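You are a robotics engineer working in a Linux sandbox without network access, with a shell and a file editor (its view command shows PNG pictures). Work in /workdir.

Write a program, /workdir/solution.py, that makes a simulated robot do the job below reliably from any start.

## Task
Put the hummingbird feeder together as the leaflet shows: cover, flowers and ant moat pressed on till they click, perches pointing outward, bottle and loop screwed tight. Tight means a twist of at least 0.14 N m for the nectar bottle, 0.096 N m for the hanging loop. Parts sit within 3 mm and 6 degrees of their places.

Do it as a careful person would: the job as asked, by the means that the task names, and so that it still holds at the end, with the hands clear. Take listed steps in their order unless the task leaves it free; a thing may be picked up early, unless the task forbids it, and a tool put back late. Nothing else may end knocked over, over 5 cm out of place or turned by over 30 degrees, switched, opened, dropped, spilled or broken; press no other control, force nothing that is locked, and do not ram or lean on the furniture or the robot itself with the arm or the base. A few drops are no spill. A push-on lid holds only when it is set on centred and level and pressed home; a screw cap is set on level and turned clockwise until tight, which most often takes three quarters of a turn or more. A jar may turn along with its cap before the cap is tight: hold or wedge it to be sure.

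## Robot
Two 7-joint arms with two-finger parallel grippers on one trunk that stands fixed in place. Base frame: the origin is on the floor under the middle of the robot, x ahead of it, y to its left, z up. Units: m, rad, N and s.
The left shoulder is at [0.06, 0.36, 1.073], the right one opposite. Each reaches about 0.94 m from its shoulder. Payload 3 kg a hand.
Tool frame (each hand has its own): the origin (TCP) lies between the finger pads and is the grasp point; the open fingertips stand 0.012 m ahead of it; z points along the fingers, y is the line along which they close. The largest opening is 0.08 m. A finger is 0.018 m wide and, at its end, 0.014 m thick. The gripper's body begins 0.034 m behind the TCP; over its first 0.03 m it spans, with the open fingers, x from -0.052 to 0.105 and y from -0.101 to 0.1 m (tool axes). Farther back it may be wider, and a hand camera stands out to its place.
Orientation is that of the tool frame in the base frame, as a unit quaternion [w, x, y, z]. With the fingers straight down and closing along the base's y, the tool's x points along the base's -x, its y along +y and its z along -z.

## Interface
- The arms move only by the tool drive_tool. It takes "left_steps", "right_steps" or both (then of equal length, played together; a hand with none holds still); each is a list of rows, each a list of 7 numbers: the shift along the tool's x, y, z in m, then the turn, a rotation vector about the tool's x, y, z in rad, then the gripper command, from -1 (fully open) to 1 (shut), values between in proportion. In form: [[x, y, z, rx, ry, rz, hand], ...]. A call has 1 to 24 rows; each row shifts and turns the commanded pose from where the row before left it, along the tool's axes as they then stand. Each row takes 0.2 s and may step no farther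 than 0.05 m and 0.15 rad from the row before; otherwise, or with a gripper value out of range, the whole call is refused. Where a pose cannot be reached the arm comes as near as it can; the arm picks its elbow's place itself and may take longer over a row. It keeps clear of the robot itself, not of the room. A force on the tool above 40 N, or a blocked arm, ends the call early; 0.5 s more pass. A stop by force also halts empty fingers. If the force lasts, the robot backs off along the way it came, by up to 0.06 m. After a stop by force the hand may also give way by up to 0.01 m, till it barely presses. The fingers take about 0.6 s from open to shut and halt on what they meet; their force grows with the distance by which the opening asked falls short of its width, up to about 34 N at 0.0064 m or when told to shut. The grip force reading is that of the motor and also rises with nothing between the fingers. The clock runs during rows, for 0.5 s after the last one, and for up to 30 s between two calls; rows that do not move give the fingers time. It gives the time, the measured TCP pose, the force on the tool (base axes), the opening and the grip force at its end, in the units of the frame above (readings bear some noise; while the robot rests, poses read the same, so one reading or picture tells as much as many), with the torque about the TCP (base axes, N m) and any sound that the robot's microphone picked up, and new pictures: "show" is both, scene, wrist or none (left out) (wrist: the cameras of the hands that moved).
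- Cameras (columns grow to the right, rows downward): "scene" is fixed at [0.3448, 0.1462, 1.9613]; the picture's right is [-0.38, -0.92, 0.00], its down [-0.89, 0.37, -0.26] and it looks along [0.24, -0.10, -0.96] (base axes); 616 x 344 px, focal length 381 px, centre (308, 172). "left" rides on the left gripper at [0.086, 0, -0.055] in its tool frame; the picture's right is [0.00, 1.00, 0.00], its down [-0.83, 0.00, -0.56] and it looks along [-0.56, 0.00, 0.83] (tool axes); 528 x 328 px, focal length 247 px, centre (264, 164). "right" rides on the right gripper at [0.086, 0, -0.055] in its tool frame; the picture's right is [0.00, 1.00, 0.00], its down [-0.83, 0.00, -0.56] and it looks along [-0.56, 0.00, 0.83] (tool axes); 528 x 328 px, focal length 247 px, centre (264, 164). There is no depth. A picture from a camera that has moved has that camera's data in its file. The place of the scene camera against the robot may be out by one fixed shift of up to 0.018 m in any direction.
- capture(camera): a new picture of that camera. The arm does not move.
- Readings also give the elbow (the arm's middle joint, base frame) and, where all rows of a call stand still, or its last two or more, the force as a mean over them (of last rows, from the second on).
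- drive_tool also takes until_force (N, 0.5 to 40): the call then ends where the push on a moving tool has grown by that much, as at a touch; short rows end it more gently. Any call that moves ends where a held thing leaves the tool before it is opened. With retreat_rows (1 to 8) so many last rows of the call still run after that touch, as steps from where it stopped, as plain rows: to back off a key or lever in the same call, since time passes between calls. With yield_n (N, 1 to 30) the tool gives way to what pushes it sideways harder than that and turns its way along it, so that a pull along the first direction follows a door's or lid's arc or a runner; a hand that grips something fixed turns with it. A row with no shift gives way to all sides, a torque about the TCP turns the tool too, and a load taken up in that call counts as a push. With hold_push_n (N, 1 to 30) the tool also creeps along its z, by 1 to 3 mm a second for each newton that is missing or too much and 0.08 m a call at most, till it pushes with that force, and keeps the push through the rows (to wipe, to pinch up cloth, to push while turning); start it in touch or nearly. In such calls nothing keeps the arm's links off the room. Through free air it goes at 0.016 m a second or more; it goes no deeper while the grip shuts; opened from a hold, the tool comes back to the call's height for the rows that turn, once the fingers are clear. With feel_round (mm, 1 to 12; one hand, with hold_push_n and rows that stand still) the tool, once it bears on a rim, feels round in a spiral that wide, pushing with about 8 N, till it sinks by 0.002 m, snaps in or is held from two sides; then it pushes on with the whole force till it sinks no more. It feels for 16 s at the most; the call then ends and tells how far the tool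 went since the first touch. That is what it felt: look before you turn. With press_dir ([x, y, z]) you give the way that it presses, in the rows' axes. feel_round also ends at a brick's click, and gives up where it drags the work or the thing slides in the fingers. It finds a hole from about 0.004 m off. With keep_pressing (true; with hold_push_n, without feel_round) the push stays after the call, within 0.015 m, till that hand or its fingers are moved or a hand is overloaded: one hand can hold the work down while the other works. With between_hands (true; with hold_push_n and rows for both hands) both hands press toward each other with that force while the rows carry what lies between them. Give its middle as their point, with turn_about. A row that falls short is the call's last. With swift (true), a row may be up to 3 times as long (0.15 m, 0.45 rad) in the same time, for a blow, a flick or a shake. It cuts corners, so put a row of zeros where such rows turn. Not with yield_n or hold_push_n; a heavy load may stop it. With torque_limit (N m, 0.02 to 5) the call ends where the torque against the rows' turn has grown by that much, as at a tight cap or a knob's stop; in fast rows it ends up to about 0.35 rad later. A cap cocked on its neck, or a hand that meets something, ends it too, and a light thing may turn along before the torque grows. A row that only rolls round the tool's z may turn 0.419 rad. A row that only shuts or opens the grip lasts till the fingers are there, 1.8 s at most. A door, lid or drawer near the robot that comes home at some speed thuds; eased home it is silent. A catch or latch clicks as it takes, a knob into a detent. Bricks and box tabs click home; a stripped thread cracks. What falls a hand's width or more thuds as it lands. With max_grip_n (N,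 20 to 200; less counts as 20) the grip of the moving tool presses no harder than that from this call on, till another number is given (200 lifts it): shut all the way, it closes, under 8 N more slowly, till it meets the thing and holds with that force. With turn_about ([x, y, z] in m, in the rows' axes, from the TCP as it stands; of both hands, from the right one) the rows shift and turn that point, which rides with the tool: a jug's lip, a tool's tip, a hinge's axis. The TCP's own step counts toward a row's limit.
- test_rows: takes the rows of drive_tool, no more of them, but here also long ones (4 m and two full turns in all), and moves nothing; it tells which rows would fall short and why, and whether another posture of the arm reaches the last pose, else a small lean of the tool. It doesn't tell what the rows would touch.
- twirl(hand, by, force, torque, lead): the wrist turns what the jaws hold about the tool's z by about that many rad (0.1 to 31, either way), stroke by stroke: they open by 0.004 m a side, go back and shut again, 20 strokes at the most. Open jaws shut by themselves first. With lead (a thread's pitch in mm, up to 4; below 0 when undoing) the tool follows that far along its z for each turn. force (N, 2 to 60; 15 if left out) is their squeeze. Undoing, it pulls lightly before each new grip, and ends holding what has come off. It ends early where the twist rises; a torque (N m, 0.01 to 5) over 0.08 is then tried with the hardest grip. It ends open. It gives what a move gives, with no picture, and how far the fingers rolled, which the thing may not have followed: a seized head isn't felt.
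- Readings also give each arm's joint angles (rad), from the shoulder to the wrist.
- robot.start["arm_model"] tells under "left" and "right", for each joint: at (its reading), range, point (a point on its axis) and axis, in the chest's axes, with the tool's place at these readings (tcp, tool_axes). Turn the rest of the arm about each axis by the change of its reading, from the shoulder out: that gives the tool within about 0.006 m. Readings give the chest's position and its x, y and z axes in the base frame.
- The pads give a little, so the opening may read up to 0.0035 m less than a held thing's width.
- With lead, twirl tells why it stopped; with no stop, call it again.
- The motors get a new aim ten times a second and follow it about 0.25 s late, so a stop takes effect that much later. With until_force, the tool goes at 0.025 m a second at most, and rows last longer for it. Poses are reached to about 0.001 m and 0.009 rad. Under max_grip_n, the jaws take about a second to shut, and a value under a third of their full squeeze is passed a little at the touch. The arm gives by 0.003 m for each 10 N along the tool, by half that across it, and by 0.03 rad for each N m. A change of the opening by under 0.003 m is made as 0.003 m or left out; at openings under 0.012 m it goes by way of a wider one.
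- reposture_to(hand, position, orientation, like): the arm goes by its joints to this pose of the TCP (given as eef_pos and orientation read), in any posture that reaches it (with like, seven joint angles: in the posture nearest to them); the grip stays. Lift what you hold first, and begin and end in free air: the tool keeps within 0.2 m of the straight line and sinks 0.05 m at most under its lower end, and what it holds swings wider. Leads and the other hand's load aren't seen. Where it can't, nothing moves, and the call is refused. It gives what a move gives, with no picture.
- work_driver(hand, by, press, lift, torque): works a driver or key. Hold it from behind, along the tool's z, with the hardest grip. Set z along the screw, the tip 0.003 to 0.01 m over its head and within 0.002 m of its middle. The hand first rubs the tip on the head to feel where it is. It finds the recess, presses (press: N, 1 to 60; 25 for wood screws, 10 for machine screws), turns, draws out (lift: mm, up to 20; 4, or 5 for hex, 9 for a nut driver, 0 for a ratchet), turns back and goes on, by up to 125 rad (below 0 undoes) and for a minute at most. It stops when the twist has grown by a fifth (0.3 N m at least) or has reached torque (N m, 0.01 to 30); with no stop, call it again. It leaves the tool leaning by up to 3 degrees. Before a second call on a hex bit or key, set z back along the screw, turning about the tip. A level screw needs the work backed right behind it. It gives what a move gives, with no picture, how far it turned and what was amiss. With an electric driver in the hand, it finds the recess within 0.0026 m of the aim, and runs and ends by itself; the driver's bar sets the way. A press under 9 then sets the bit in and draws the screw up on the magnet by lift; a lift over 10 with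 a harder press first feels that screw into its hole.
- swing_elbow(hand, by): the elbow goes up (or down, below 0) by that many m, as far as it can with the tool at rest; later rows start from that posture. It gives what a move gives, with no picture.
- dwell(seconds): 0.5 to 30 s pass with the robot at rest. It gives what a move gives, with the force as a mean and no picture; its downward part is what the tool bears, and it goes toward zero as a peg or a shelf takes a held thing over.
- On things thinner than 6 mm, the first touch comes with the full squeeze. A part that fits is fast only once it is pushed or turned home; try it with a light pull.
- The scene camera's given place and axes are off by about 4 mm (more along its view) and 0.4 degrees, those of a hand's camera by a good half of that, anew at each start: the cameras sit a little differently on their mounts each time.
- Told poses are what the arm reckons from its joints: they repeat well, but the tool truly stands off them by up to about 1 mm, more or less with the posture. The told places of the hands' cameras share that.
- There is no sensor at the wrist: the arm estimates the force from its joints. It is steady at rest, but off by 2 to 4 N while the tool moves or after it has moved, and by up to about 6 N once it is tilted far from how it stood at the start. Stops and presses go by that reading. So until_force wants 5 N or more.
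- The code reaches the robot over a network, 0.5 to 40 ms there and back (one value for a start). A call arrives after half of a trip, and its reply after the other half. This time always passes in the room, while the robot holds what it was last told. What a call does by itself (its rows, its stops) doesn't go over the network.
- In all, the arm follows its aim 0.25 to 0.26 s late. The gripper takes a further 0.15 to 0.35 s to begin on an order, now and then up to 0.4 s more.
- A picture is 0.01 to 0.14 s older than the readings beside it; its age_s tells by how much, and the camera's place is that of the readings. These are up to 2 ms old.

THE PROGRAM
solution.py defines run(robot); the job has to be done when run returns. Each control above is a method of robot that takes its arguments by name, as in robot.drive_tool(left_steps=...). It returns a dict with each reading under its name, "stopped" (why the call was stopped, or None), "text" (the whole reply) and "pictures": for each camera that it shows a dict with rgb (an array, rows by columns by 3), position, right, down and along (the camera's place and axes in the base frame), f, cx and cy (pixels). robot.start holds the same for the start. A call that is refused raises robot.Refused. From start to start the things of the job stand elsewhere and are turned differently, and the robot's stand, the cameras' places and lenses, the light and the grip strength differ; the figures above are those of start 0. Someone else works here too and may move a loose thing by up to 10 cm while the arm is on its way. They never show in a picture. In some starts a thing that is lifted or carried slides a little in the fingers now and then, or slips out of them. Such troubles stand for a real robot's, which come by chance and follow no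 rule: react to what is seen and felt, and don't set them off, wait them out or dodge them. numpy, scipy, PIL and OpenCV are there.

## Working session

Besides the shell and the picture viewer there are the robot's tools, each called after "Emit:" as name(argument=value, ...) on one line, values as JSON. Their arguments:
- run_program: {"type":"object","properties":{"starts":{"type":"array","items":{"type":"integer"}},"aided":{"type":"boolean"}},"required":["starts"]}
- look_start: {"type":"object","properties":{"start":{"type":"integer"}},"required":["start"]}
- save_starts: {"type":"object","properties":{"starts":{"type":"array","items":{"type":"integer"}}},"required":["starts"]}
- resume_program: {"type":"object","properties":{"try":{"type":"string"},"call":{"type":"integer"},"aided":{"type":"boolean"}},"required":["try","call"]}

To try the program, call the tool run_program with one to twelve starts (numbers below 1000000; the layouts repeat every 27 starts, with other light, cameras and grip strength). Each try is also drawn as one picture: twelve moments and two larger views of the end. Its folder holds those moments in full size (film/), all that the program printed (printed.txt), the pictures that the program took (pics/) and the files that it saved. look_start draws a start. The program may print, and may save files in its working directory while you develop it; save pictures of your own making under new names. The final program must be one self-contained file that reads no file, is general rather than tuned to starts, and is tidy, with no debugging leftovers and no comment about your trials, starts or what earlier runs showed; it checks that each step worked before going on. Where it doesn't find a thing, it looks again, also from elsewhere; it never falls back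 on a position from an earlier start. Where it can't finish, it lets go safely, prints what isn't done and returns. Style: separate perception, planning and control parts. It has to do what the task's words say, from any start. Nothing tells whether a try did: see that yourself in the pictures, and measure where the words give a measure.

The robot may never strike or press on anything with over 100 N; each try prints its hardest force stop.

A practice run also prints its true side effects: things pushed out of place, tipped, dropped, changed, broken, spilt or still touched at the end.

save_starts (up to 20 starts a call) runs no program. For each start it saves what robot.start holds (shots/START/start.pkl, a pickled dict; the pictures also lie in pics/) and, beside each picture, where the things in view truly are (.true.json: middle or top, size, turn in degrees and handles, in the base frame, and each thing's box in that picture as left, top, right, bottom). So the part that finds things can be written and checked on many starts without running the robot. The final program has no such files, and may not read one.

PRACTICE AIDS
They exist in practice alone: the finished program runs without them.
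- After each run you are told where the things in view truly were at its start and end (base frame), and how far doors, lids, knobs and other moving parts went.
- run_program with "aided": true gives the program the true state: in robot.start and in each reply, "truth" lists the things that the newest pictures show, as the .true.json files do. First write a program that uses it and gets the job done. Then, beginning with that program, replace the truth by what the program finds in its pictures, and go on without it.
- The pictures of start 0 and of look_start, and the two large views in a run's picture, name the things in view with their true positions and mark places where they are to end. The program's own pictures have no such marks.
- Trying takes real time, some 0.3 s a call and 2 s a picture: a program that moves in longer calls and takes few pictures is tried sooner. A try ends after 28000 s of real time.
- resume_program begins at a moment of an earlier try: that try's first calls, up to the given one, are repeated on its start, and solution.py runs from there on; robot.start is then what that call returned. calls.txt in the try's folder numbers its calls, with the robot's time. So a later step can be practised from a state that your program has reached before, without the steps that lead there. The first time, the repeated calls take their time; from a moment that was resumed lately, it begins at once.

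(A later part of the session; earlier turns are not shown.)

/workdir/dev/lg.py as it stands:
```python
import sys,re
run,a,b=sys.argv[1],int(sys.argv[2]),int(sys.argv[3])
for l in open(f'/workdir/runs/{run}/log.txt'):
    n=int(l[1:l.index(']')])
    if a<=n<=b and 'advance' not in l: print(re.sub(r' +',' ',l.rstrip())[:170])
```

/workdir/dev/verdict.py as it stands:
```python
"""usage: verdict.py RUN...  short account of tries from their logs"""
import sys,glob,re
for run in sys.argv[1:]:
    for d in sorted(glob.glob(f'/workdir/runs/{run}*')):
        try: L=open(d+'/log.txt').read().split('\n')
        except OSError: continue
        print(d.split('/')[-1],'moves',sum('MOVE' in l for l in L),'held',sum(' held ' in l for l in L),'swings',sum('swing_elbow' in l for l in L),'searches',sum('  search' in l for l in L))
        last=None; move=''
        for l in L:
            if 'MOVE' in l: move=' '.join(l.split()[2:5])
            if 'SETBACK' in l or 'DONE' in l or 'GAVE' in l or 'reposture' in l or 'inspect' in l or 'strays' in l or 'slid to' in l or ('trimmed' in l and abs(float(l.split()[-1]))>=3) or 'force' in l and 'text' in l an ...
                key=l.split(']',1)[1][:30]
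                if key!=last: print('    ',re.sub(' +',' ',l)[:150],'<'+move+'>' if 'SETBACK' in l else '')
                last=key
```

Emit:
run_program(starts=[5,17,26,0,1,2,3,4,6,8,9,11], aided=true)

```text
start 5: the program ran to its end; ended at 1468 s after 915 calls; force stops 0; side effects: none; picture: runs/042_start5/film.png
truly, at the start (base frame, m): feeder base middle [0.765, -0.269, 0.898], turned -49.0 degrees; feeder perch middle [0.78, 0.061, 0.893], turned 7.0 degrees; feeder perch middle [0.659, 0.242, 0.893], turned -93.0 degrees; feeder perch middle [0.751, 0.211, 0.893], turned -78.0 degrees; feeder perch middle [0.757, 0.332, 0.893], turned 158.0 degrees; feeder cover middle [0.734, -0.064, 0.898], turned -101.0 degrees; feeder flower middle [0.696, 0.296, 0.892], turned -24.0 degrees; feeder flower middle [0.727, 0.043, 0.892], turned -104.0 degrees; feeder flower middle [0.674, 0.079, 0.892], turned -34.0 degrees; feeder flower middle [0.654, 0.164, 0.892], turned -88.0 degrees; nectar bottle middle [0.886, -0.458, 0.913], turned 153.0 degrees; ant moat middle [0.735, -0.457, 0.902], turned 40.0 degrees; hanging loop middle [0.941, -0.261, 0.893], turned -83.0 degrees
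truly, at the end (base frame, m): feeder base middle [0.736, -0.313, 0.898], turned 71.0 degrees; feeder perch middle [0.655, -0.285, 0.899], turned 161.0 degrees; feeder perch middle [0.708, -0.393, 0.899], turned -109.0 degrees; feeder perch middle [0.816, -0.34, 0.899], turned -19.0 degrees; feeder perch middle [0.763, -0.233, 0.899], turned 71.0 degrees; feeder cover middle [0.736, -0.313, 0.92], turned -18.0 degrees; feeder flower middle [0.691, -0.299, 0.923], turned 94.0 degrees; feeder flower middle [0.721, -0.357, 0.923], turned 159.0 degrees; feeder flower middle [0.78, -0.327, 0.923], turned -54.0 degrees; feeder flower middle [0.75, -0.269, 0.923], turned -54.0 degrees; nectar bottle middle [0.736, -0.313, 0.976], turned -121.0 degrees; ant moat middle [0.736, -0.313, 1.042], turned 108.0 degrees; hanging loop middle [0.977, -0.325, 0.893], turned -13.0 degrees
truly, parts that move: gift tag drawer slides from 0 (shut) to 280 (open) mm: 0 at the start, 0 to 0 on the way, 0 at the end; streamer drawer slides from 0 (shut) to 280 (open) mm: 0 at the start, 0 to 0 on the way, 0 at the end; ribbon drawer slides from 0 (shut) to 280 (open) mm: 0 at the start, 0 to 0 on the way, 0 at the end; balloon drawer slides from 0 (shut) to 280 (open) mm: 0 at the start, 0 to 0 on the way, 0 at the end
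Setback: the loop has shifted between the fingers. Looking again.
Setback: the feeder is not where it was. Looking again.
Setback: the fingers missed the loop. Looking again.
Setback: no arm can get the loop to its place. Looking again.
Setback: no arm can get the loop to its place. Looking again.
Setback: no arm can get the loop to its place. Looking again.
Setback: no arm can get the loop to its place. Looking again.
Setback: no arm can get the loop to its place. Looking again.
Setback: no arm can get the loop to its place. Looking again.
Setback: no arm can get the loop to its place. Looking again.
Setback: no arm can get the loop to its place. Looking again.
Setback: no arm can get the loop to its place. Looking again.
Setback: no arm can get the loop to its place. Looking again.
Setback: no arm can get the loop to its place. Looking again.
[912] GAVE UP no arm can get the loop to its place

start 17: the program ran to its end; ended at 1417 s after 870 calls; force stops 0; side effects: none; picture: runs/042_start17/film.png
truly, at the start (base frame, m): feeder base middle [0.735, -0.367, 0.898], turned -106.0 degrees; feeder perch middle [0.665, -0.206, 0.893], turned -94.0 degrees; feeder perch middle [0.712, 0.138, 0.893], turned -57.0 degrees; feeder perch middle [0.655, 0.259, 0.893], turned -6.0 degrees; feeder perch middle [0.65, 0.318, 0.893], turned -4.0 degrees; feeder cover middle [0.717, -0.072, 0.898], turned -65.0 degrees; feeder flower middle [0.649, 0.08, 0.892], turned -101.0 degrees; feeder flower middle [0.692, 0.202, 0.892], turned -62.0 degrees; feeder flower middle [0.759, 0.247, 0.892], turned 49.0 degrees; feeder flower middle [0.785, 0.052, 0.892], turned -43.0 degrees; nectar bottle middle [0.784, -0.552, 0.913], turned -100.0 degrees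; ant moat middle [0.658, -0.53, 0.902], turned 111.0 degrees; hanging loop middle [0.939, -0.185, 0.893], turned 16.0 degrees
truly, at the end (base frame, m): feeder base middle [0.739, -0.375, 0.898], turned -123.0 degrees; feeder perch middle [0.693, -0.446, 0.899], turned -124.0 degrees; feeder perch middle [0.668, -0.329, 0.899], turned 147.0 degrees; feeder perch middle [0.785, -0.304, 0.899], turned 57.0 degrees; feeder perch middle [0.81, -0.421, 0.899], turned -32.0 degrees; feeder cover middle [0.739, -0.375, 0.92], turned -123.0 degrees; feeder flower middle [0.764, -0.336, 0.923], turned -87.0 degrees; feeder flower middle [0.714, -0.414, 0.923], turned -13.0 degrees; feeder flower middle [0.7, -0.35, 0.923], turned 130.0 degrees; feeder flower middle [0.778, -0.4, 0.923], turned -87.0 degrees; nectar bottle middle [0.739, -0.375, 0.976], turned -138.0 degrees; ant moat middle [0.739, -0.375, 1.042], turned 140.0 degrees; hanging loop middle [0.739, -0.375, 1.071], turned 167.0 degrees
truly, parts that move: gift tag drawer slides from 0 (shut) to 280 (open) mm: 0 at the start, 0 to 0 on the way, 0 at the end; streamer drawer slides from 0 (shut) to 280 (open) mm: 0 at the start, 0 to 0 on the way, 0 at the end; ribbon drawer slides from 0 (shut) to 280 (open) mm: 0 at the start, 0 to 0 on the way, 0 at the end; balloon drawer slides from 0 (shut) to 280 (open) mm: 0 at the start, 0 to 0 on the way, 0 at the end
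Setback: the fingers missed the loop. Looking again.
Setback: a part has slipped out of the right hand. Looking again.
Setback: a part has slipped out of the right hand. Looking again.
Setback: a part has slipped out of the right hand. Looking again.
[870] DONE setbacks 4 t1929

start 26: the program ran to its end; ended at 963 s after 604 calls; force stops 0; side effects: none; picture: runs/042_start26/film.png
truly, at the start (base frame, m): feeder base middle [0.728, -0.193, 0.898], turned -89.0 degrees; feeder perch middle [0.868, -0.113, 0.893], turned -100.0 degrees; feeder perch middle [0.626, 0.163, 0.893], turned -160.0 degrees; feeder perch middle [0.736, 0.205, 0.893], turned -168.0 degrees; feeder perch middle [0.663, 0.24, 0.893], turned -110.0 degrees; feeder cover middle [0.667, 0.054, 0.898], turned -96.0 degrees; feeder flower middle [0.697, -0.071, 0.892], turned -72.0 degrees; feeder flower middle [0.609, -0.05, 0.892], turned -153.0 degrees; feeder flower middle [0.6, 0.343, 0.892], turned 135.0 degrees; feeder flower middle [0.591, 0.277, 0.892], turned 167.0 degrees; nectar bottle middle [0.878, -0.349, 0.913], turned -32.0 degrees; ant moat middle [0.691, -0.44, 0.902], turned 4.0 degrees; hanging loop middle [0.751, -0.372, 0.893], turned 102.0 degrees; feeder leaflet middle [0.871, 0.164, 1.018], turned -90.0 degrees
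truly, at the end (base frame, m): feeder base middle [0.668, 0.074, 0.898], turned -28.0 degrees; feeder perch middle [0.743, 0.035, 0.899], turned -27.0 degrees; feeder perch middle [0.629, -0.002, 0.899], turned -115.0 degrees; feeder perch middle [0.707, 0.149, 0.899], turned 63.0 degrees; feeder perch middle [0.592, 0.112, 0.899], turned 155.0 degrees; feeder cover middle [0.668, 0.074, 0.92], turned -27.0 degrees; feeder flower middle [0.626, 0.095, 0.923], turned -164.0 degrees; feeder flower middle [0.647, 0.032, 0.923], turned -153.0 degrees; feeder flower middle [0.709, 0.052, 0.923], turned 62.0 degrees; feeder flower middle [0.689, 0.115, 0.923], turned -151.0 degrees
truly, parts that move: gift tag drawer slides from 0 (shut) to 280 (open) mm: 0 at the start, 0 to 0 on the way, 0 at the end; streamer drawer slides from 0 (shut) to 280 (open) mm: 0 at the start, 0 to 0 on the way, 0 at the end; ribbon drawer slides from 0 (shut) to 280 (open) mm: 0 at the start, 0 to 0 on the way, 0 at the end; balloon drawer slides from 0 (shut) to 280 (open) mm: 0 at the start, 0 to 0 on the way, 0 at the end
Setback: the base is not where it was. Looking again.
[604] DONE setbacks 1 t1229

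start 0: the program ran to its end; ended at 974 s after 608 calls; force stops 0; side effects: none; picture: runs/042_start0/film.png
truly, at the start (base frame, m): feeder base middle [0.675, -0.231, 0.898], turned -169.0 degrees; feeder perch middle [0.603, 0.113, 0.893], turned -64.0 degrees; feeder perch middle [0.714, 0.215, 0.893], turned -162.0 degrees; feeder perch middle [0.598, 0.333, 0.893], turned -11.0 degrees; feeder perch middle [0.608, 0.389, 0.893], turned 5.0 degrees; feeder cover middle [0.635, -0.03, 0.898], turned 94.0 degrees; feeder flower middle [0.821, -0.099, 0.892], turned 127.0 degrees; feeder flower middle [0.652, 0.221, 0.892], turned -151.0 degrees; feeder flower middle [0.71, 0.4, 0.892], turned 16.0 degrees; feeder flower middle [0.666, 0.309, 0.892], turned 73.0 degrees; nectar bottle middle [0.894, -0.263, 0.913], turned -78.0 degrees; ant moat middle [0.874, -0.394, 0.902], turned 114.0 degrees; hanging loop middle [0.717, -0.363, 0.893], turned -82.0 degrees; feeder leaflet middle [0.87, 0.21, 1.018], turned -90.0 degrees; gift tag drawer middle [0.708, -0.243, 0.754], slid to 0.0 (shut 0.0, open 0.28)
truly, at the end (base frame, m): feeder base middle [0.666, -0.084, 0.898], turned -24.0 degrees; feeder perch middle [0.744, -0.117, 0.899], turned -19.0 degrees; feeder perch middle [0.701, -0.006, 0.899], turned 67.0 degrees; feeder perch middle [0.631, -0.16, 0.899], turned -121.0 degrees; feeder perch middle [0.59, -0.048, 0.899], turned 151.0 degrees; feeder cover middle [0.666, -0.084, 0.92], turned -114.0 degrees; feeder flower middle [0.624, -0.065, 0.923], turned -117.0 degrees; feeder flower middle [0.685, -0.041, 0.923], turned 100.0 degrees; feeder flower middle [0.709, -0.102, 0.923], turned 174.0 degrees; feeder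 flower middle [0.647, -0.126, 0.923], turned 102.0 degrees; nectar bottle middle [0.666, -0.084, 0.976], turned -84.0 degrees; ant moat middle [0.666, -0.084, 1.042], turned -164.0 degrees; hanging loop middle [0.666, -0.084, 1.071], turned 176.0 degrees
truly, parts that move: gift tag drawer slides from 0 (shut) to 280 (open) mm: 0 at the start, 0 to 0 on the way, 0 at the end; streamer drawer slides from 0 (shut) to 280 (open) mm: 0 at the start, 0 to 0 on the way, 0 at the end; ribbon drawer slides from 0 (shut) to 280 (open) mm: 0 at the start, 0 to 0 on the way, 0 at the end; balloon drawer slides from 0 (shut) to 280 (open) mm: 0 at the start, 0 to 0 on the way, 0 at the end; candle drawer slides from 0 (shut) to 280 (open) mm: 0 at the start, 0 to 0 on the way, 0 at the end
Setback: a part has slipped out of the right hand. Looking again.
[608] DONE setbacks 1 t1215

start 1: the program ran to its end; ended at 1065 s after 664 calls; force stops 0; side effects: none; picture: runs/042_start1/film.png
truly, at the start (base frame, m): feeder base middle [0.696, -0.23, 0.898], turned -90.0 degrees; feeder perch middle [0.571, -0.241, 0.893], turned -18.0 degrees; feeder perch middle [0.65, 0.343, 0.893], turned 131.0 degrees; feeder perch middle [0.568, 0.109, 0.893], turned -112.0 degrees; feeder perch middle [0.628, 0.168, 0.893], turned 3.0 degrees; feeder cover middle [0.567, -0.02, 0.898], turned 53.0 degrees; feeder flower middle [0.693, 0.286, 0.892], turned -80.0 degrees; feeder flower middle [0.569, 0.166, 0.892], turned -71.0 degrees; feeder flower middle [0.529, 0.257, 0.892], turned 42.0 degrees; feeder flower middle [0.625, 0.239, 0.892], turned -175.0 degrees; nectar bottle middle [0.838, -0.381, 0.913], turned -109.0 degrees; ant moat middle [0.838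, -0.238, 0.902], turned -53.0 degrees; hanging loop middle [0.684, -0.387, 0.893], turned -174.0 degrees; gift tag drawer middle [0.658, -0.293, 0.754], slid to 0.0 (shut 0.0, open 0.28); feeder leaflet middle [0.82, 0.16, 1.018], turned -90.0 degrees
truly, at the end (base frame, m): feeder base middle [0.605, -0.074, 0.898], turned -22.0 degrees; feeder perch middle [0.527, -0.042, 0.899], turned 159.0 degrees; feeder perch middle [0.573, -0.152, 0.899], turned -112.0 degrees; feeder perch middle [0.684, -0.106, 0.899], turned -22.0 degrees; feeder perch middle [0.637, 0.004, 0.899], turned 67.0 degrees; feeder cover middle [0.605, -0.074, 0.92], turned 158.0 degrees; feeder flower middle [0.588, -0.117, 0.923], turned 159.0 degrees; feeder flower middle [0.648, -0.092, 0.923], turned 87.0 degrees; feeder flower middle [0.623, -0.031, 0.923], turned 15.0 degrees; feeder flower middle [0.562, -0.056, 0.923], turned -59.0 degrees; nectar bottle middle [0.605, -0.074, 0.976], turned -114.0 degrees; ant moat middle [0.605, -0.074, 1.042], turned 3.0 degrees
truly, parts that move: gift tag drawer slides from 0 (shut) to 280 (open) mm: 0 at the start, 0 to 0 on the way, 0 at the end; streamer drawer slides from 0 (shut) to 280 (open) mm: 0 at the start, 0 to 0 on the way, 0 at the end; ribbon drawer slides from 0 (shut) to 280 (open) mm: 0 at the start, 0 to 0 on the way, 0 at the end; balloon drawer slides from 0 (shut) to 280 (open) mm: 0 at the start, 0 to 0 on the way, 0 at the end
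Setback: the bottle is not where it was. Looking again.
[664] DONE setbacks 1 t1387

start 2: the program ran to its end; ended at 3762 s after 3609 calls; force stops 0; side effects: none; picture: runs/042_start2/film.png
truly, at the start (base frame, m): feeder base middle [0.678, -0.264, 0.898], turned 173.0 degrees; feeder perch middle [0.662, -0.122, 0.893], turned -172.0 degrees; feeder perch middle [0.59, 0.217, 0.893], turned -69.0 degrees; feeder perch middle [0.61, 0.391, 0.893], turned -110.0 degrees; feeder perch middle [0.675, 0.173, 0.893], turned -57.0 degrees; feeder cover middle [0.665, 0.025, 0.898], turned -64.0 degrees; feeder flower middle [0.723, 0.366, 0.892], turned 63.0 degrees; feeder flower middle [0.742, -0.099, 0.892], turned 135.0 degrees; feeder flower middle [0.718, 0.266, 0.892], turned 50.0 degrees; feeder flower middle [0.654, 0.317, 0.892], turned 1.0 degrees; nectar bottle middle [0.842, -0.334, 0.913], turned -104.0 degrees; ant moat middle [0.942, -0.218, 0.902], turned 96.0 degrees; hanging loop middle [0.809, -0.161, 0.893], turned -164.0 degrees; feeder leaflet middle [0.873, 0.199, 1.018], turned -90.0 degrees; ribbon drawer middle [0.708, 0.203, 0.754], slid to 0.0 (shut 0.0, open 0.28); gift tag drawer middle [0.708, -0.243, 0.754], slid to 0.0 (shut 0.0, open 0.28)
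truly, at the end (base frame, m): feeder base middle [0.678, -0.264, 0.898], turned 173.0 degrees; feeder perch middle [0.716, -0.39, 0.893], turned 150.0 degrees; feeder perch middle [0.59, 0.217, 0.893], turned -69.0 degrees; feeder perch middle [0.61, 0.391, 0.893], turned -110.0 degrees; feeder perch middle [0.708, 0.19, 0.893], turned -1.0 degrees; feeder cover middle [0.665, 0.025, 0.898], turned -64.0 degrees; feeder flower middle [0.723, 0.366, 0.892], turned 63.0 degrees; feeder flower middle [0.621, -0.155, 0.892], turned 44.0 degrees; feeder flower middle [0.718, 0.266, 0.892], turned 50.0 degrees; feeder flower middle [0.654, 0.317, 0.892], turned 1.0 degrees; nectar bottle middle [0.842, -0.334, 0.913], turned -104.0 degrees; ant moat middle [0.942, -0.218, 0.902], turned 96.0 degrees; hanging loop middle [0.809, -0.161, 0.893], turned -164.0 degrees
truly, parts that move: ribbon drawer slides from 0 (shut) to 280 (open) mm: 0 at the start, 0 to 0 on the way, 0 at the end; gift tag drawer slides from 0 (shut) to 280 (open) mm: 0 at the start, 0 to 0 on the way, 0 at the end; streamer drawer slides from 0 (shut) to 280 (open) mm: 0 at the start, 0 to 0 on the way, 0 at the end; balloon drawer slides from 0 (shut) to 280 (open) mm: 0 at the start, 0 to 0 on the way, 0 at the end
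Setback: no arm can get the base to its place. Looking again.
Setback: a part has slipped out of the left hand. Looking again.
[3605] GAVE UP the work makes no headway

start 3: the program ran to its end; ended at 984 s after 630 calls; force stops 0; side effects: none; picture: runs/042_start3/film.png
truly, at the start (base frame, m): feeder base middle [0.882, -0.287, 0.898], turned 146.0 degrees; feeder perch middle [0.602, -0.306, 0.893], turned -78.0 degrees; feeder perch middle [0.71, 0.06, 0.893], turned 136.0 degrees; feeder perch middle [0.74, 0.185, 0.893], turned 179.0 degrees; feeder perch middle [0.642, 0.198, 0.893], turned 126.0 degrees; feeder cover middle [0.665, -0.143, 0.898], turned 87.0 degrees; feeder flower middle [0.685, -0.007, 0.892], turned -34.0 degrees; feeder flower middle [0.617, -0.016, 0.892], turned 168.0 degrees; feeder flower middle [0.657, 0.122, 0.892], turned 19.0 degrees; feeder flower middle [0.651, 0.263, 0.892], turned -79.0 degrees; nectar bottle middle [0.817, -0.488, 0.913], turned -95.0 degrees; ant moat middle [0.674, -0.356, 0.902], turned -149.0 degrees; hanging loop middle [0.691, -0.505, 0.893], turned 145.0 degrees
truly, at the end (base frame, m): feeder base middle [0.73, -0.332, 0.898], turned 159.0 degrees; feeder perch middle [0.651, -0.302, 0.899], turned 162.0 degrees; feeder perch middle [0.759, -0.252, 0.899], turned 72.0 degrees; feeder perch middle [0.809, -0.361, 0.899], turned -20.0 degrees; feeder perch middle [0.7, -0.411, 0.899], turned -110.0 degrees; feeder cover middle [0.73, -0.332, 0.92], turned 71.0 degrees; feeder flower middle [0.746, -0.288, 0.923], turned 1.0 degrees; feeder flower middle [0.715, -0.375, 0.923], turned -145.0 degrees; feeder flower middle [0.774, -0.347, 0.923], turned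 -2.0 degrees; feeder flower middle [0.686, -0.316, 0.923], turned -2.0 degrees; nectar bottle middle [0.73, -0.332, 0.976], turned -125.0 degrees; ant moat middle [0.73, -0.332, 1.042], turned -105.0 degrees; hanging loop middle [0.73, -0.332, 1.071], turned -13.0 degrees
truly, parts that move: ribbon drawer slides from 0 (shut) to 280 (open) mm: 0 at the start, 0 to 0 on the way, 0 at the end; gift tag drawer slides from 0 (shut) to 280 (open) mm: 0 at the start, 0 to 0 on the way, 0 at the end; balloon drawer slides from 0 (shut) to 280 (open) mm: 0 at the start, 0 to 0 on the way, 0 at the end; streamer drawer slides from 0 (shut) to 280 (open) mm: 0 at the start, 0 to 0 on the way, 0 at the end
Setback: the feeder is not where it was. Looking again.
[630] DONE setbacks 1 t1299

start 4: the program ran to its end; ended at 1125 s after 712 calls; force stops 0; side effects: none; picture: runs/042_start4/film.png
truly, at the start (base frame, m): feeder base middle [0.947, -0.182, 0.898], turned -153.0 degrees; feeder perch middle [0.762, 0.234, 0.893], turned -46.0 degrees; feeder perch middle [0.766, 0.423, 0.893], turned 102.0 degrees; feeder perch middle [0.748, 0.356, 0.893], turned -11.0 degrees; feeder perch middle [0.659, 0.435, 0.893], turned -70.0 degrees; feeder cover middle [0.715, 0.07, 0.898], turned -64.0 degrees; feeder flower middle [0.645, 0.195, 0.892], turned 130.0 degrees; feeder flower middle [0.702, 0.187, 0.892], turned -121.0 degrees; feeder flower middle [0.671, 0.275, 0.892], turned 170.0 degrees; feeder flower middle [0.657, 0.321, 0.892], turned 88.0 degrees; nectar bottle middle [0.837, -0.369, 0.913], turned 170.0 degrees; ant moat middle [0.707, -0.133, 0.902], turned -5.0 degrees; hanging loop middle [0.798, -0.116, 0.893], turned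 -90.0 degrees; feeder leaflet middle [0.92, 0.26, 1.018], turned -90.0 degrees
truly, at the end (base frame, m): feeder base middle [0.719, -0.003, 0.898], turned 163.0 degrees; feeder perch middle [0.743, 0.078, 0.899], turned 73.0 degrees; feeder perch middle [0.8, -0.027, 0.899], turned -19.0 degrees; feeder perch middle [0.638, 0.022, 0.899], turned 163.0 degrees; feeder perch middle [0.694, -0.083, 0.899], turned -107.0 degrees; feeder cover middle [0.719, -0.003, 0.92], turned -16.0 degrees; feeder flower middle [0.674, 0.01, 0.923], turned -127.0 degrees; feeder flower middle [0.764, -0.016, 0.923], turned 19.0 degrees; feeder flower middle [0.706, -0.047, 0.923], turned 160.0 degrees; feeder flower middle [0.732, 0.042, 0.923], turned 92.0 degrees; nectar bottle middle [0.719, -0.003, 0.976], turned -95.0 degrees; ant moat middle [0.719, -0.003, 1.042], turned -166.0 degrees; hanging loop middle [0.719, -0.003, 1.071], turned -173.0 degrees
truly, parts that move: ribbon drawer slides from 0 (shut) to 280 (open) mm: 0 at the start, 0 to 0 on the way, 0 at the end; gift tag drawer slides from 0 (shut) to 280 (open) mm: 0 at the start, 0 to 0 on the way, 0 at the end; streamer drawer slides from 0 (shut) to 280 (open) mm: 0 at the start, 0 to 0 on the way, 0 at the end; balloon drawer slides from 0 (shut) to 280 (open) mm: 0 at the start, 0 to 0 on the way, 0 at the end
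Setback: the base is not where it was. Looking again.
Setback: the perch is not seen in its place. Looking again.
Setback: the feeder is not where it was. Looking again.
[712] DONE setbacks 3 t1505

start 6: the program ran to its end; ended at 1361 s after 869 calls; force stops 1, the hardest at 40 N; side effects: none; picture: runs/042_start6/film.png
truly, at the start (base frame, m): feeder base middle [0.706, -0.239, 0.898], turned -169.0 degrees; feeder perch middle [0.87, -0.139, 0.893], turned 43.0 degrees; feeder perch middle [0.687, 0.241, 0.893], turned -173.0 degrees; feeder perch middle [0.623, 0.25, 0.893], turned -89.0 degrees; feeder perch middle [0.659, 0.073, 0.893], turned -127.0 degrees; feeder cover middle [0.624, -0.035, 0.898], turned 86.0 degrees; feeder flower middle [0.543, 0.358, 0.892], turned -7.0 degrees; feeder flower middle [0.677, 0.134, 0.892], turned 107.0 degrees; feeder flower middle [0.641, 0.337, 0.892], turned -158.0 degrees; feeder flower middle [0.541, 0.147, 0.892], turned 86.0 degrees; nectar bottle middle [0.813, -0.389, 0.913], turned -8.0 degrees; ant moat middle [0.707, -0.481, 0.902], turned 44.0 degrees; hanging loop middle [0.566, -0.266, 0.893], turned -45.0 degrees; feeder leaflet middle [0.82, 0.16, 1.018], turned -90.0 degrees; ribbon drawer middle [0.658, 0.153, 0.754], slid to 0.0 (shut 0.0, open 0.28)
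truly, at the end (base frame, m): feeder base middle [0.614, -0.06, 0.898], turned -121.0 degrees; feeder perch middle [0.657, 0.013, 0.899], turned 65.0 degrees; feeder perch middle [0.542, -0.017, 0.899], turned 149.0 degrees; feeder perch middle [0.686, -0.103, 0.899], turned -27.0 degrees; feeder perch middle [0.57, -0.132, 0.899], turned -120.0 degrees; feeder cover middle [0.614, -0.06, 0.92], turned 149.0 degrees; feeder flower middle [0.59, -0.1, 0.923], turned 4.0 degrees; feeder flower middle [0.574, -0.036, 0.923], turned 81.0 degrees; feeder flower middle [0.654, -0.084, 0.923], turned -141.0 degrees; feeder flower middle [0.637, -0.02, 0.923], turned 77.0 degrees; nectar bottle middle [0.614, -0.06, 0.976], turned -70.0 degrees; ant moat middle [0.614, -0.06, 1.042], turned 102.0 degrees; hanging loop middle [0.614, -0.06, 1.071], turned -44.0 degrees
truly, parts that move: ribbon drawer slides from 0 (shut) to 280 (open) mm: 0 at the start, 0 to 0 on the way, 0 at the end; gift tag drawer slides from 0 (shut) to 280 (open) mm: 0 at the start, 0 to 0 on the way, 0 at the end; streamer drawer slides from 0 (shut) to 280 (open) mm: 0 at the start, 0 to 0 on the way, 0 at the end; balloon drawer slides from 0 (shut) to 280 (open) mm: 0 at the start, 0 to 0 on the way, 0 at the end
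Setback: a part has slipped out of the right hand. Looking again.
Setback: the bottle has shifted between the fingers. Looking again.
Setback: the loop is not seen in its place. Looking again.
Setback: a part has slipped out of the left hand. Looking again.
Setback: a part has slipped out of the left hand. Looking again.
[869] DONE setbacks 5 t1707

start 8: the program ran to its end; ended at 1009 s after 627 calls; force stops 0; side effects: none; picture: runs/042_start8/film.png
truly, at the start (base frame, m): feeder base middle [0.729, -0.16, 0.898], turned -96.0 degrees; feeder perch middle [0.599, 0.153, 0.893], turned -79.0 degrees; feeder perch middle [0.589, 0.241, 0.893], turned -167.0 degrees; feeder perch middle [0.601, 0.33, 0.893], turned 84.0 degrees; feeder perch middle [0.567, 0.404, 0.893], turned -111.0 degrees; feeder cover middle [0.578, 0.02, 0.898], turned 81.0 degrees; feeder flower middle [0.543, 0.129, 0.892], turned 5.0 degrees; feeder flower middle [0.508, 0.18, 0.892], turned 60.0 degrees; feeder flower middle [0.496, 0.328, 0.892], turned -79.0 degrees; feeder flower middle [0.632, 0.395, 0.892], turned 84.0 degrees; nectar bottle middle [0.838, -0.412, 0.913], turned -124.0 degrees; ant moat middle [0.491, -0.105, 0.902], turned 154.0 degrees; hanging loop middle [0.538, -0.404, 0.893], turned 88.0 degrees; feeder leaflet middle [0.77, 0.21, 1.018], turned -90.0 degrees; gift tag drawer middle [0.608, -0.243, 0.754], slid to 0.0 (shut 0.0, open 0.28); ribbon drawer middle [0.608, 0.203, 0.754], slid to 0.0 (shut 0.0, open 0.28)
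truly, at the end (base frame, m): feeder base middle [0.584, -0.092, 0.898], turned 74.0 degrees; feeder perch middle [0.502, -0.069, 0.899], turned 166.0 degrees; feeder perch middle [0.607, -0.01, 0.899], turned 74.0 degrees; feeder perch middle [0.56, -0.173, 0.899], turned -104.0 degrees; feeder perch middle [0.665, -0.115, 0.899], turned -15.0 degrees; feeder cover middle [0.584, -0.092, 0.92], turned -105.0 degrees; feeder flower middle [0.571, -0.137, 0.923], turned -105.0 degrees; feeder flower middle [0.628, -0.104, 0.923], turned -109.0 degrees; feeder flower middle [0.539, -0.08, 0.923], turned -110.0 degrees; feeder flower middle [0.596, -0.047, 0.923], turned -37.0 degrees; nectar bottle middle [0.584, -0.092, 0.976], turned -93.0 degrees; ant moat middle [0.584, -0.092, 1.042], turned -129.0 degrees; feeder leaflet middle [0.77, 0.21, 1.018], turned -90.0 degrees
truly, parts that move: gift tag drawer slides from 0 (shut) to 280 (open) mm: 0 at the start, 0 to 0 on the way, 0 at the end; ribbon drawer slides from 0 (shut) to 280 (open) mm: 0 at the start, 0 to 0 on the way, 0 at the end; streamer drawer slides from 0 (shut) to 280 (open) mm: 0 at the start, 0 to 0 on the way, 0 at the end; balloon drawer slides from 0 (shut) to 280 (open) mm: 0 at the start, 0 to 0 on the way, 0 at the end
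[627] DONE setbacks 0 t1280

start 9: the program ran to its end; ended at 1023 s after 649 calls; force stops 0; side effects: none; picture: runs/042_start9/film.png
truly, at the start (base frame, m): feeder base middle [0.652, -0.174, 0.898], turned 3.0 degrees; feeder perch middle [0.671, 0.136, 0.893], turned 3.0 degrees; feeder perch middle [0.845, -0.146, 0.893], turned -176.0 degrees; feeder perch middle [0.669, 0.274, 0.893], turned 178.0 degrees; feeder perch middle [0.677, 0.354, 0.893], turned 129.0 degrees; feeder cover middle [0.612, 0.023, 0.898], turned 172.0 degrees; feeder flower middle [0.645, 0.2, 0.892], turned -73.0 degrees; feeder flower middle [0.565, 0.134, 0.892], turned -54.0 degrees; feeder flower middle [0.61, 0.312, 0.892], turned 159.0 degrees; feeder flower middle [0.547, 0.289, 0.892], turned 41.0 degrees; nectar bottle middle [0.628, -0.436, 0.913], turned 21.0 degrees; ant moat middle [0.861, -0.372, 0.902], turned 25.0 degrees; hanging loop middle [0.792, -0.289, 0.893], turned 64.0 degrees; feeder leaflet middle [0.82, 0.16, 1.018], turned -90.0 degrees
truly, at the end (base frame, m): feeder base middle [0.599, -0.097, 0.898], turned -25.0 degrees; feeder perch middle [0.522, -0.062, 0.899], turned 157.0 degrees; feeder perch middle [0.564, -0.173, 0.899], turned -118.0 degrees; feeder perch middle [0.635, -0.02, 0.899], turned 65.0 degrees; feeder perch middle [0.676, -0.132, 0.899], turned -25.0 degrees; feeder cover middle [0.599, -0.097, 0.92], turned 157.0 degrees; feeder flower middle [0.618, -0.054, 0.923], turned -148.0 degrees; feeder flower middle [0.581, -0.139, 0.923], turned -4.0 degrees; feeder flower middle [0.557, -0.078, 0.923], turned 139.0 degrees; feeder flower middle [0.642, -0.115, 0.923], turned -77.0 degrees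; nectar bottle middle [0.599, -0.097, 0.976], turned -111.0 degrees; ant moat middle [0.599, -0.097, 1.042], turned 79.0 degrees; hanging loop middle [0.599, -0.097, 1.071], turned -166.0 degrees
truly, parts that move: gift tag drawer slides from 0 (shut) to 280 (open) mm: 0 at the start, 0 to 0 on the way, 0 at the end; ribbon drawer slides from 0 (shut) to 280 (open) mm: 0 at the start, 0 to 0 on the way, 0 at the end; streamer drawer slides from 0 (shut) to 280 (open) mm: 0 at the start, 0 to 0 on the way, 0 at the end; balloon drawer slides from 0 (shut) to 280 (open) mm: 0 at the start, 0 to 0 on the way, 0 at the end
Setback: the fingers missed the cover. Looking again.
[649] DONE setbacks 1 t1310

start 11: the program ran to its end; ended at 1129 s after 684 calls; force stops 0; side effects: none; picture: runs/042_start11/film.png
truly, at the start (base frame, m): feeder base middle [0.743, -0.271, 0.898], turned -160.0 degrees; feeder perch middle [0.739, 0.113, 0.893], turned 177.0 degrees; feeder perch middle [0.74, 0.175, 0.893], turned -176.0 degrees; feeder perch middle [0.678, 0.154, 0.893], turned -167.0 degrees; feeder perch middle [0.713, 0.246, 0.893], turned -78.0 degrees; feeder cover middle [0.722, -0.04, 0.898], turned -72.0 degrees; feeder flower middle [0.794, 0.122, 0.892], turned 17.0 degrees; feeder flower middle [0.779, 0.303, 0.892], turned -81.0 degrees; feeder flower middle [0.643, 0.264, 0.892], turned 55.0 degrees; feeder flower middle [0.685, 0.336, 0.892], turned -22.0 degrees; nectar bottle middle [0.963, -0.176, 0.913], turned -109.0 degrees; ant moat middle [0.844, -0.433, 0.902], turned 81.0 degrees; hanging loop middle [0.908, -0.329, 0.893], turned 13.0 degrees; feeder leaflet middle [0.92, 0.16, 1.018], turned -90.0 degrees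; ribbon drawer middle [0.758, 0.153, 0.754], slid to 0.0 (shut 0.0, open 0.28)
truly, at the end (base frame, m): feeder base middle [0.714, 0.005, 0.898], turned -23.0 degrees; feeder perch middle [0.681, -0.073, 0.899], turned -113.0 degrees; feeder perch middle [0.747, 0.083, 0.899], turned 66.0 degrees; feeder perch middle [0.636, 0.038, 0.899], turned 156.0 degrees; feeder perch middle [0.792, -0.028, 0.899], turned -22.0 degrees; feeder cover middle [0.714, 0.005, 0.92], turned 68.0 degrees; feeder flower middle [0.671, 0.022, 0.923], turned 176.0 degrees; feeder flower middle [0.757, -0.013, 0.923], turned -111.0 degrees; feeder flower middle [0.731, 0.048, 0.923], turned -45.0 degrees; feeder flower middle [0.697, -0.039, 0.923], turned 179.0 degrees; nectar bottle middle [0.714, 0.005, 0.976], turned -124.0 degrees; ant moat middle [0.714, 0.005, 1.042], turned 145.0 degrees; hanging loop middle [0.714, 0.005, 1.071], turned -173.0 degrees
truly, parts that move: ribbon drawer slides from 0 (shut) to 280 (open) mm: 0 at the start, 0 to 0 on the way, 0 at the end; gift tag drawer slides from 0 (shut) to 280 (open) mm: 0 at the start, 0 to 0 on the way, 0 at the end; streamer drawer slides from 0 (shut) to 280 (open) mm: 0 at the start, 0 to 0 on the way, 0 at the end; balloon drawer slides from 0 (shut) to 280 (open) mm: 0 at the start, 0 to 0 on the way, 0 at the end
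Setback: the bottle is not where it was. Looking again.
[684] DONE setbacks 1 t1488
```

```bash
cd /workdir/dev; python verdict.py 042 2>&1 | cut -c1-175 | awk 'NR<130'
```

```text
042_start0 moves 18 held 15 swings 5 searches 2
     [573] SETBACK a part has slipped out of the right hand <right loop seat>
     [608] DONE setbacks 1 t1215 
042_start1 moves 20 held 15 swings 6 searches 3
     [353] SETBACK the bottle is not where it was <right bottle lay>
     [403] inspect bottle 4 askew False fitted False [ 0.709 -0.268 0.912] lean 0 err [-0.3 0.1 -1.3] yaw 89.4 tilt 90/90 0.27/1258 0.16/1253 0.14/1282 
     [664] DONE setbacks 1 t1387 
042_start11 moves 24 held 15 swings 11 searches 4
     [44] inspect loop 5 askew False fitted False [ 0.907 -0.324 0.895] lean 0 err [-0.3 0.9 0.9] yaw -0.4 tilt 106/106 0.82/695 0.62/685 0.34/664 
     [385] SETBACK the bottle is not where it was <right bottle lay>
     [417] inspect bottle 4 askew False fitted False [ 0.747 -0.242 0.914] lean 0 err [0.2 1.7 1.7] yaw 90.0 tilt 90/90 0.17/1259 0.23/1259 0.23/1286 
     [684] DONE setbacks 1 t1488 
042_start17 moves 28 held 17 swings 7 searches 4
     [40] inspect loop 3 askew False fitted False [ 0.939 -0.181 0.895] lean 0 err [ 0.9 -0.7 0.9] yaw -2.2 tilt 106/102 0.29/250 0.40/249 0.64/287 
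     [48] slid to [ 0.8814 -0.2504 0.9031] [4.5, 2.2, 7.9] 
     [60] inspect loop 4 askew False fitted False [ 0.884 -0.192 0.895] lean 0 err [1. 0.3 0.9] yaw -3.3 tilt 106/102 0.77/602 0.78/600 0.60/601 
     [70] SETBACK the fingers missed the loop <right loop lay>
     [103] inspect loop 5 askew False fitted False [ 0.874 -0.197 0.895] lean 0 err [0.9 0.5 0.9] yaw 3.1 tilt 106/106 0.43/738 0.58/803 0.50/741 
     [115] SETBACK a part has slipped out of the right hand <right loop lay>
     [149] inspect loop 6 askew False fitted False [ 0.834 -0.158 0.895] lean 0 err [ 0.2 -0.4 0.9] yaw -177.2 tilt 106/102 0.75/906 0.75/906 0.60/889 
     [159] slid to [ 0.7695 -0.2092 0.9051] [1.9, 6.1, 9.1] 
     [174] inspect loop 6 askew False fitted False [ 0.805 -0.201 0.895] lean 0 err [-0.5 0.5 0.9] yaw -178.2 tilt 106/102 0.78/959 0.58/980 0.78/960 
     [202] SETBACK a part has slipped out of the right hand <right perch seat>
     [231] inspect perch 4 askew False fitted False [ 0.667 -0.208 0.892] lean 0 err [ 0.6 -0.3 1.3] yaw 0.5 tilt 0/0 0.67/499 0.28/517 0.24/520 
     [282] SETBACK a part has slipped out of the right hand <right perch seat>
     [312] inspect perch 4 askew False fitted False [ 0.668 -0.243 0.892] lean 0 err [0.3 0. 1.3] yaw 0.4 tilt 0/0 0.18/419 0.28/394 0.18/507 
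     [870] DONE setbacks 4 t1929 
042_start2 moves 198 held 1 swings 4 searches 0
     [232] SETBACK no arm can get the base to its place <left perch lay>
     [2567] SETBACK a part has slipped out of the left hand <left perch lay>
     [2598] inspect perch 4 askew False fitted False [0.707 0.181 0.89 ] lean 0 err [-0.8 -1.4 -0.7] yaw -0.0 tilt 0/0 0.95/533 0.73/523 0.17/462 
     [3605] GAVE UP the work makes no headway 
042_start26 moves 21 held 13 swings 2 searches 1
     [74] SETBACK the base is not where it was <right base seat>
     [103] inspect base 4 askew False fitted False [ 0.67 -0.186 0.897] lean 0 err [0.5 0.2 0.9] yaw 0.2 tilt 0/0 0.56/1341 0.57/1355 0.56/1329 
     [604] DONE setbacks 1 t1229 
042_start3 moves 21 held 12 swings 2 searches 1
     [503] SETBACK the feeder is not where it was <right loop seat>
     [629] trimmed skew 3.0 
     [630] DONE setbacks 1 t1299 
042_start4 moves 22 held 16 swings 5 searches 5
     [49] SETBACK the base is not where it was <right base seat>
     [77] inspect base 3 askew False fitted False [ 0.921 -0.11 0.899] lean 0 err [2.2 0.4 2.9] yaw -0.1 tilt 0/0 0.48/705 0.48/700 0.53/711 
     [339] SETBACK the perch is not seen in its place <left flower seat>
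     [374] inspect perch 6 askew False fitted False [ 0.761 -0.038 0.894] lean 0 err [1.5 0.4 3.3] yaw 0.5 tilt 0/0 0.52/620 0.77/618 0.27/487 
     [576] SETBACK the feeder is not where it was <right loop seat>
     [712] DONE setbacks 3 t1505 
042_start5 moves 22 held 18 swings 20 searches 6
     [43] inspect loop 4 askew False fitted False [ 0.947 -0.261 0.897] lean 0 err [ 1.1 -0.6 2.9] yaw -0.1 tilt 106/106 0.77/598 0.78/590 0.78/590 
     [544] SETBACK the loop has shifted between the fingers <right loop seat>
     [578] inspect loop 4 askew False fitted False [ 0.656 -0.463 0.897] lean 0 err [ 1.7 -0.7 2.9] yaw -3.3 tilt 106/106 0.89/675 0.90/679 0.90/679 
     [622] SETBACK the feeder is not where it was <right loop seat>
     [653] SETBACK the fingers missed the loop <right loop seat>
     [677] inspect loop 1 askew False fitted False [ 0.977 -0.32 0.897] lean 0 err [-0.1 0.8 2.9] yaw 8.0 tilt 106/102  
     [677] SETBACK no arm can get the loop to its place <right loop seat>
     [912] GAVE UP no arm can get the loop to its place 
042_start6 moves 25 held 21 swings 7 searches 5
     [209] SETBACK a part has slipped out of the right hand <right cover seat>
     [239] inspect cover 4 askew False fitted False [ 0.628 -0.383 0.892] lean 0 err [-0. 2.1 0. ] yaw -32.0 tilt 0/0 0.95/1034 0.94/1034 0.94/1032 
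     [384] SETBACK the bottle has shifted between the fingers <right bottle seat>
     [420] inspect bottle 6 askew False fitted False [ 0.811 -0.374 0.912] lean 0 err [-0.7 1.7 -1.3] yaw -89.2 tilt 90/90 0.28/1978 0.35/1936 0.35/1938 
     [566] SETBACK the loop is not seen in its place <right loop seat>
     [596] inspect loop 4 askew False fitted False [0.697 0.051 0.893] lean 0 err [ 0. 0.2 -1.1] yaw 3.3 tilt 106/106 0.90/601 0.91/605 0.92/603 
     [606] text ['stopped in row 5 (left hand): the force on the tool passed its limit at 40 N (the readings are from after the stop); the commanded pose i 
     [609] SETBACK a part has slipped out of the left hand <left loop lay>
     [639] inspect loop 4 askew False fitted False [0.606 0.125 0.893] lean 0 err [ 0.4 0. -1.1] yaw 3.1 tilt 106/106 0.88/671 0.88/675 0.89/671 
     [649] SETBACK a part has slipped out of the left hand <left loop seat>
     [680] inspect loop 4 askew False fitted False [0.519 0.194 0.893] lean 0 err [-0.5 1.4 -1.1] yaw 1.9 tilt 106/102 0.83/682 0.24/568 0.21/703 
     [869] DONE setbacks 5 t1707 
042_start8 moves 21 held 15 swings 3 searches 3
     [627] DONE setbacks 0 t1280 
042_start9 moves 21 held 16 swings 5 searches 4
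     [39] SETBACK the fingers missed the cover <right cover lay>
     [70] inspect cover 4 askew False fitted False [ 0.601 -0.025 0.896] lean 0 err [-0.5 1.1 4. ] yaw 18.5 tilt 0/0 1.00/1050 1.00/1050 1.00/1052 
     [649] DONE setbacks 1 t1310 
```

```bash
cd /workdir/dev; grep 'MOVE\|SETBACK' ../runs/042_start2/log.txt | head -24 | cut -c1-120; python lg.py 042_start5 505 665 | grep -v 'elbow\|screw\|feeder base turn' | tail -50
```

```text
[17] MOVE right cover lay cost 0.0 [0.663 0.018] -> [ 0.726 -0.396] pitch 0 t104
[33] MOVE right perch lay cost 0.0 [ 0.66  -0.121] -> [ 0.726 -0.396] pitch 0 t133
[51] MOVE right flower lay cost 0.0 [ 0.743 -0.099] -> [ 0.621 -0.156] pitch 0 t156
[69] MOVE left perch lay cost 0.3 [0.673 0.177] -> [0.696 0.189] pitch 0 t176
[88] MOVE left perch lay cost 0.3 [0.673 0.177] -> [0.696 0.189] pitch 0 t200
[106] MOVE left perch lay cost 0.3 [0.707 0.189] -> [0.696 0.189] pitch 10 t226
[124] MOVE left perch lay cost 0.3 [0.706 0.189] -> [0.696 0.189] pitch 10 t252
[142] MOVE left perch lay cost 0.3 [0.707 0.189] -> [0.696 0.189] pitch 10 t277
[160] MOVE left perch lay cost 0.3 [0.707 0.188] -> [0.696 0.189] pitch 10 t301
[178] MOVE left perch lay cost 0.3 [0.707 0.189] -> [0.696 0.189] pitch 10 t323
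[196] MOVE left perch lay cost 0.3 [0.706 0.189] -> [0.696 0.189] pitch 10 t346
[214] MOVE left perch lay cost 0.3 [0.706 0.189] -> [0.696 0.189] pitch 10 t368
[232] SETBACK no arm can get the base to its place
[254] MOVE left perch lay cost 0.3 [0.707 0.19 ] -> [0.696 0.189] pitch 10 t422
[273] MOVE left perch lay cost 0.3 [0.706 0.189] -> [0.696 0.189] pitch 10 t452
[291] MOVE left perch lay cost 0.3 [0.706 0.188] -> [0.696 0.189] pitch 10 t477
[309] MOVE left perch lay cost 0.3 [0.707 0.189] -> [0.696 0.189] pitch 10 t499
[327] MOVE left perch lay cost 0.3 [0.707 0.189] -> [0.696 0.189] pitch 10 t522
[345] MOVE left perch lay cost 0.3 [0.707 0.189] -> [0.696 0.189] pitch 10 t545
[363] MOVE left perch lay cost 0.3 [0.706 0.189] -> [0.696 0.189] pitch 10 t569
[381] MOVE left perch lay cost 0.3 [0.707 0.189] -> [0.696 0.189] pitch 10 t594
[399] MOVE left perch lay cost 0.3 [0.707 0.189] -> [0.696 0.189] pitch 10 t619
[417] MOVE left perch lay cost 0.3 [0.706 0.189] -> [0.696 0.189] pitch 10 t638
[435] MOVE left perch lay cost 0.3 [0.707 0.189] -> [0.696 0.189] pitch 10 t656
[509] MOVE right moat seat cost 0.0 [ 0.738 -0.458] -> [ 0.737 -0.302] pitch 0 t999
[512] measure moat err [ 1.6 -0.9 3.5] yaw 0.2 tilt 0/0 0.66/173
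[521] held [ 0.4 0.6 -0.6] [-0.1 -0.4 -0.3] w 0.0512 err [0.5 0.5 3.7] yaw -0.5 tilt 1/0 0.71/192
[521] feeder bottle turn -0.0 [ 0.7369 -0.3007 0.92 ] err [0.9 0.3 3. ] yaw 11.5 tilt 0/0 0.58/234
[526] press 6 1.0 False
[527] press 14 2.0 False
[528] text ['heard: snap']
[528] press 21 0.9 True
[532] feeder bottle turn -0.0 [ 0.7373 -0.3016 0.92 ] err [0.3 0.4 3. ] yaw 11.5 tilt 0/0 0.73/106
[532] confirm err [0.3 0.4 3. ] yaw -0.5 tilt 0/0 rel -0.3 0.81/200
[532] MOVE right loop seat cost 1.3 [ 0.657 -0.463] -> [ 0.737 -0.302] pitch 20 t1045
[534] measure loop err [ 1.7 -0.8 2.9] yaw -3.2 tilt 106/102 0.31/126 0.34/127 0.53/131
[544] ! check_load the loop has shifted between the fingers 0.14/169 0.15/130 0.19/132
[544] ! carry_out the loop has shifted between the fingers
[544] SETBACK the loop has shifted between the fingers
[570] stock top 0.888 loo[ 0.66 -0.46]
[578] inspect loop 4 askew False fitted False [ 0.656 -0.463 0.897] lean 0 err [ 1.7 -0.7 2.9] yaw -3.3 tilt 106/106 0.89/675 0.90/679 0.90/679
[578] MOVE right loop seat cost 1.3 [ 0.656 -0.463] -> [ 0.742 -0.301] pitch 20 t1145
[581] measure loop err [ 1.7 -0.6 2.9] yaw -1.8 tilt 106/106 0.31/138 0.29/128 0.47/134
[591] held [ 0.6 -1.5 -0.2] [-4.1 -0.3 0.1] w 0.0188 err [1. 0.5 2. ] yaw 1.4 tilt 0/0 0.78/218 0.84/215 0.86/215
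[591] feeder moat turn -0.0 [ 0.7416 -0.3005 1.0275] err [4.6 1.5 3. ] yaw -0.5 tilt 0/0 1.00/12
[596] press 6 5.7 False
[597] press 9 5.7 False
[598] text ['the right tool went since the first touch: [-0.0027, 0.0002, -0.0004]']
[598] search z 1.0671 False
[601] held [ 0.5 0. -0. ] [-2. -0.4 0.2] w 0.0188 err [1. 1. 1.8] yaw 0.4 tilt 1/0 0.83/218 0.85/221 0.82/223
[601] feeder moat turn -0.0 [ 0.7416 -0.3005 1.0275] err [5.6 4.5 3. ] yaw -0.5 tilt 0/0 0.00/11
[606] press 6 6.0 False
[607] press 9 6.0 False
[608] text ['the right tool went since the first touch: [-0.0026, -0.0001, -0.0009]']
[608] search z 1.0661 False
[611] held [ 0.7 0. -0.7] [-3. 2.9 -1.2] w 0.0188 err [1. 1.3 2.2] yaw -1.1 tilt 3/3 0.69/212 0.85/210 0.82/212
[611] feeder moat turn -0.0 [ 0.7416 -0.3005 1.0275] err [ 5.6 11.5 3. ] yaw -0.5 tilt 0/0 0.00/13
[616] press 6 5.6 False
[617] press 9 2.7 False
[618] press 9 2.6 False
[619] press 16 2.5 False
[622] ! measure_feeder the feeder is not where it was 0.09/143
[622] ! confirm the feeder is not where it was
[622] ! carry_out the feeder is not where it was
[622] SETBACK the feeder is not where it was
[644] stock top 0.888
[653] text ['heard: thud']
[653] grip wanted 0.006 got 0.0
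[653] SETBACK the fingers missed the loop
```

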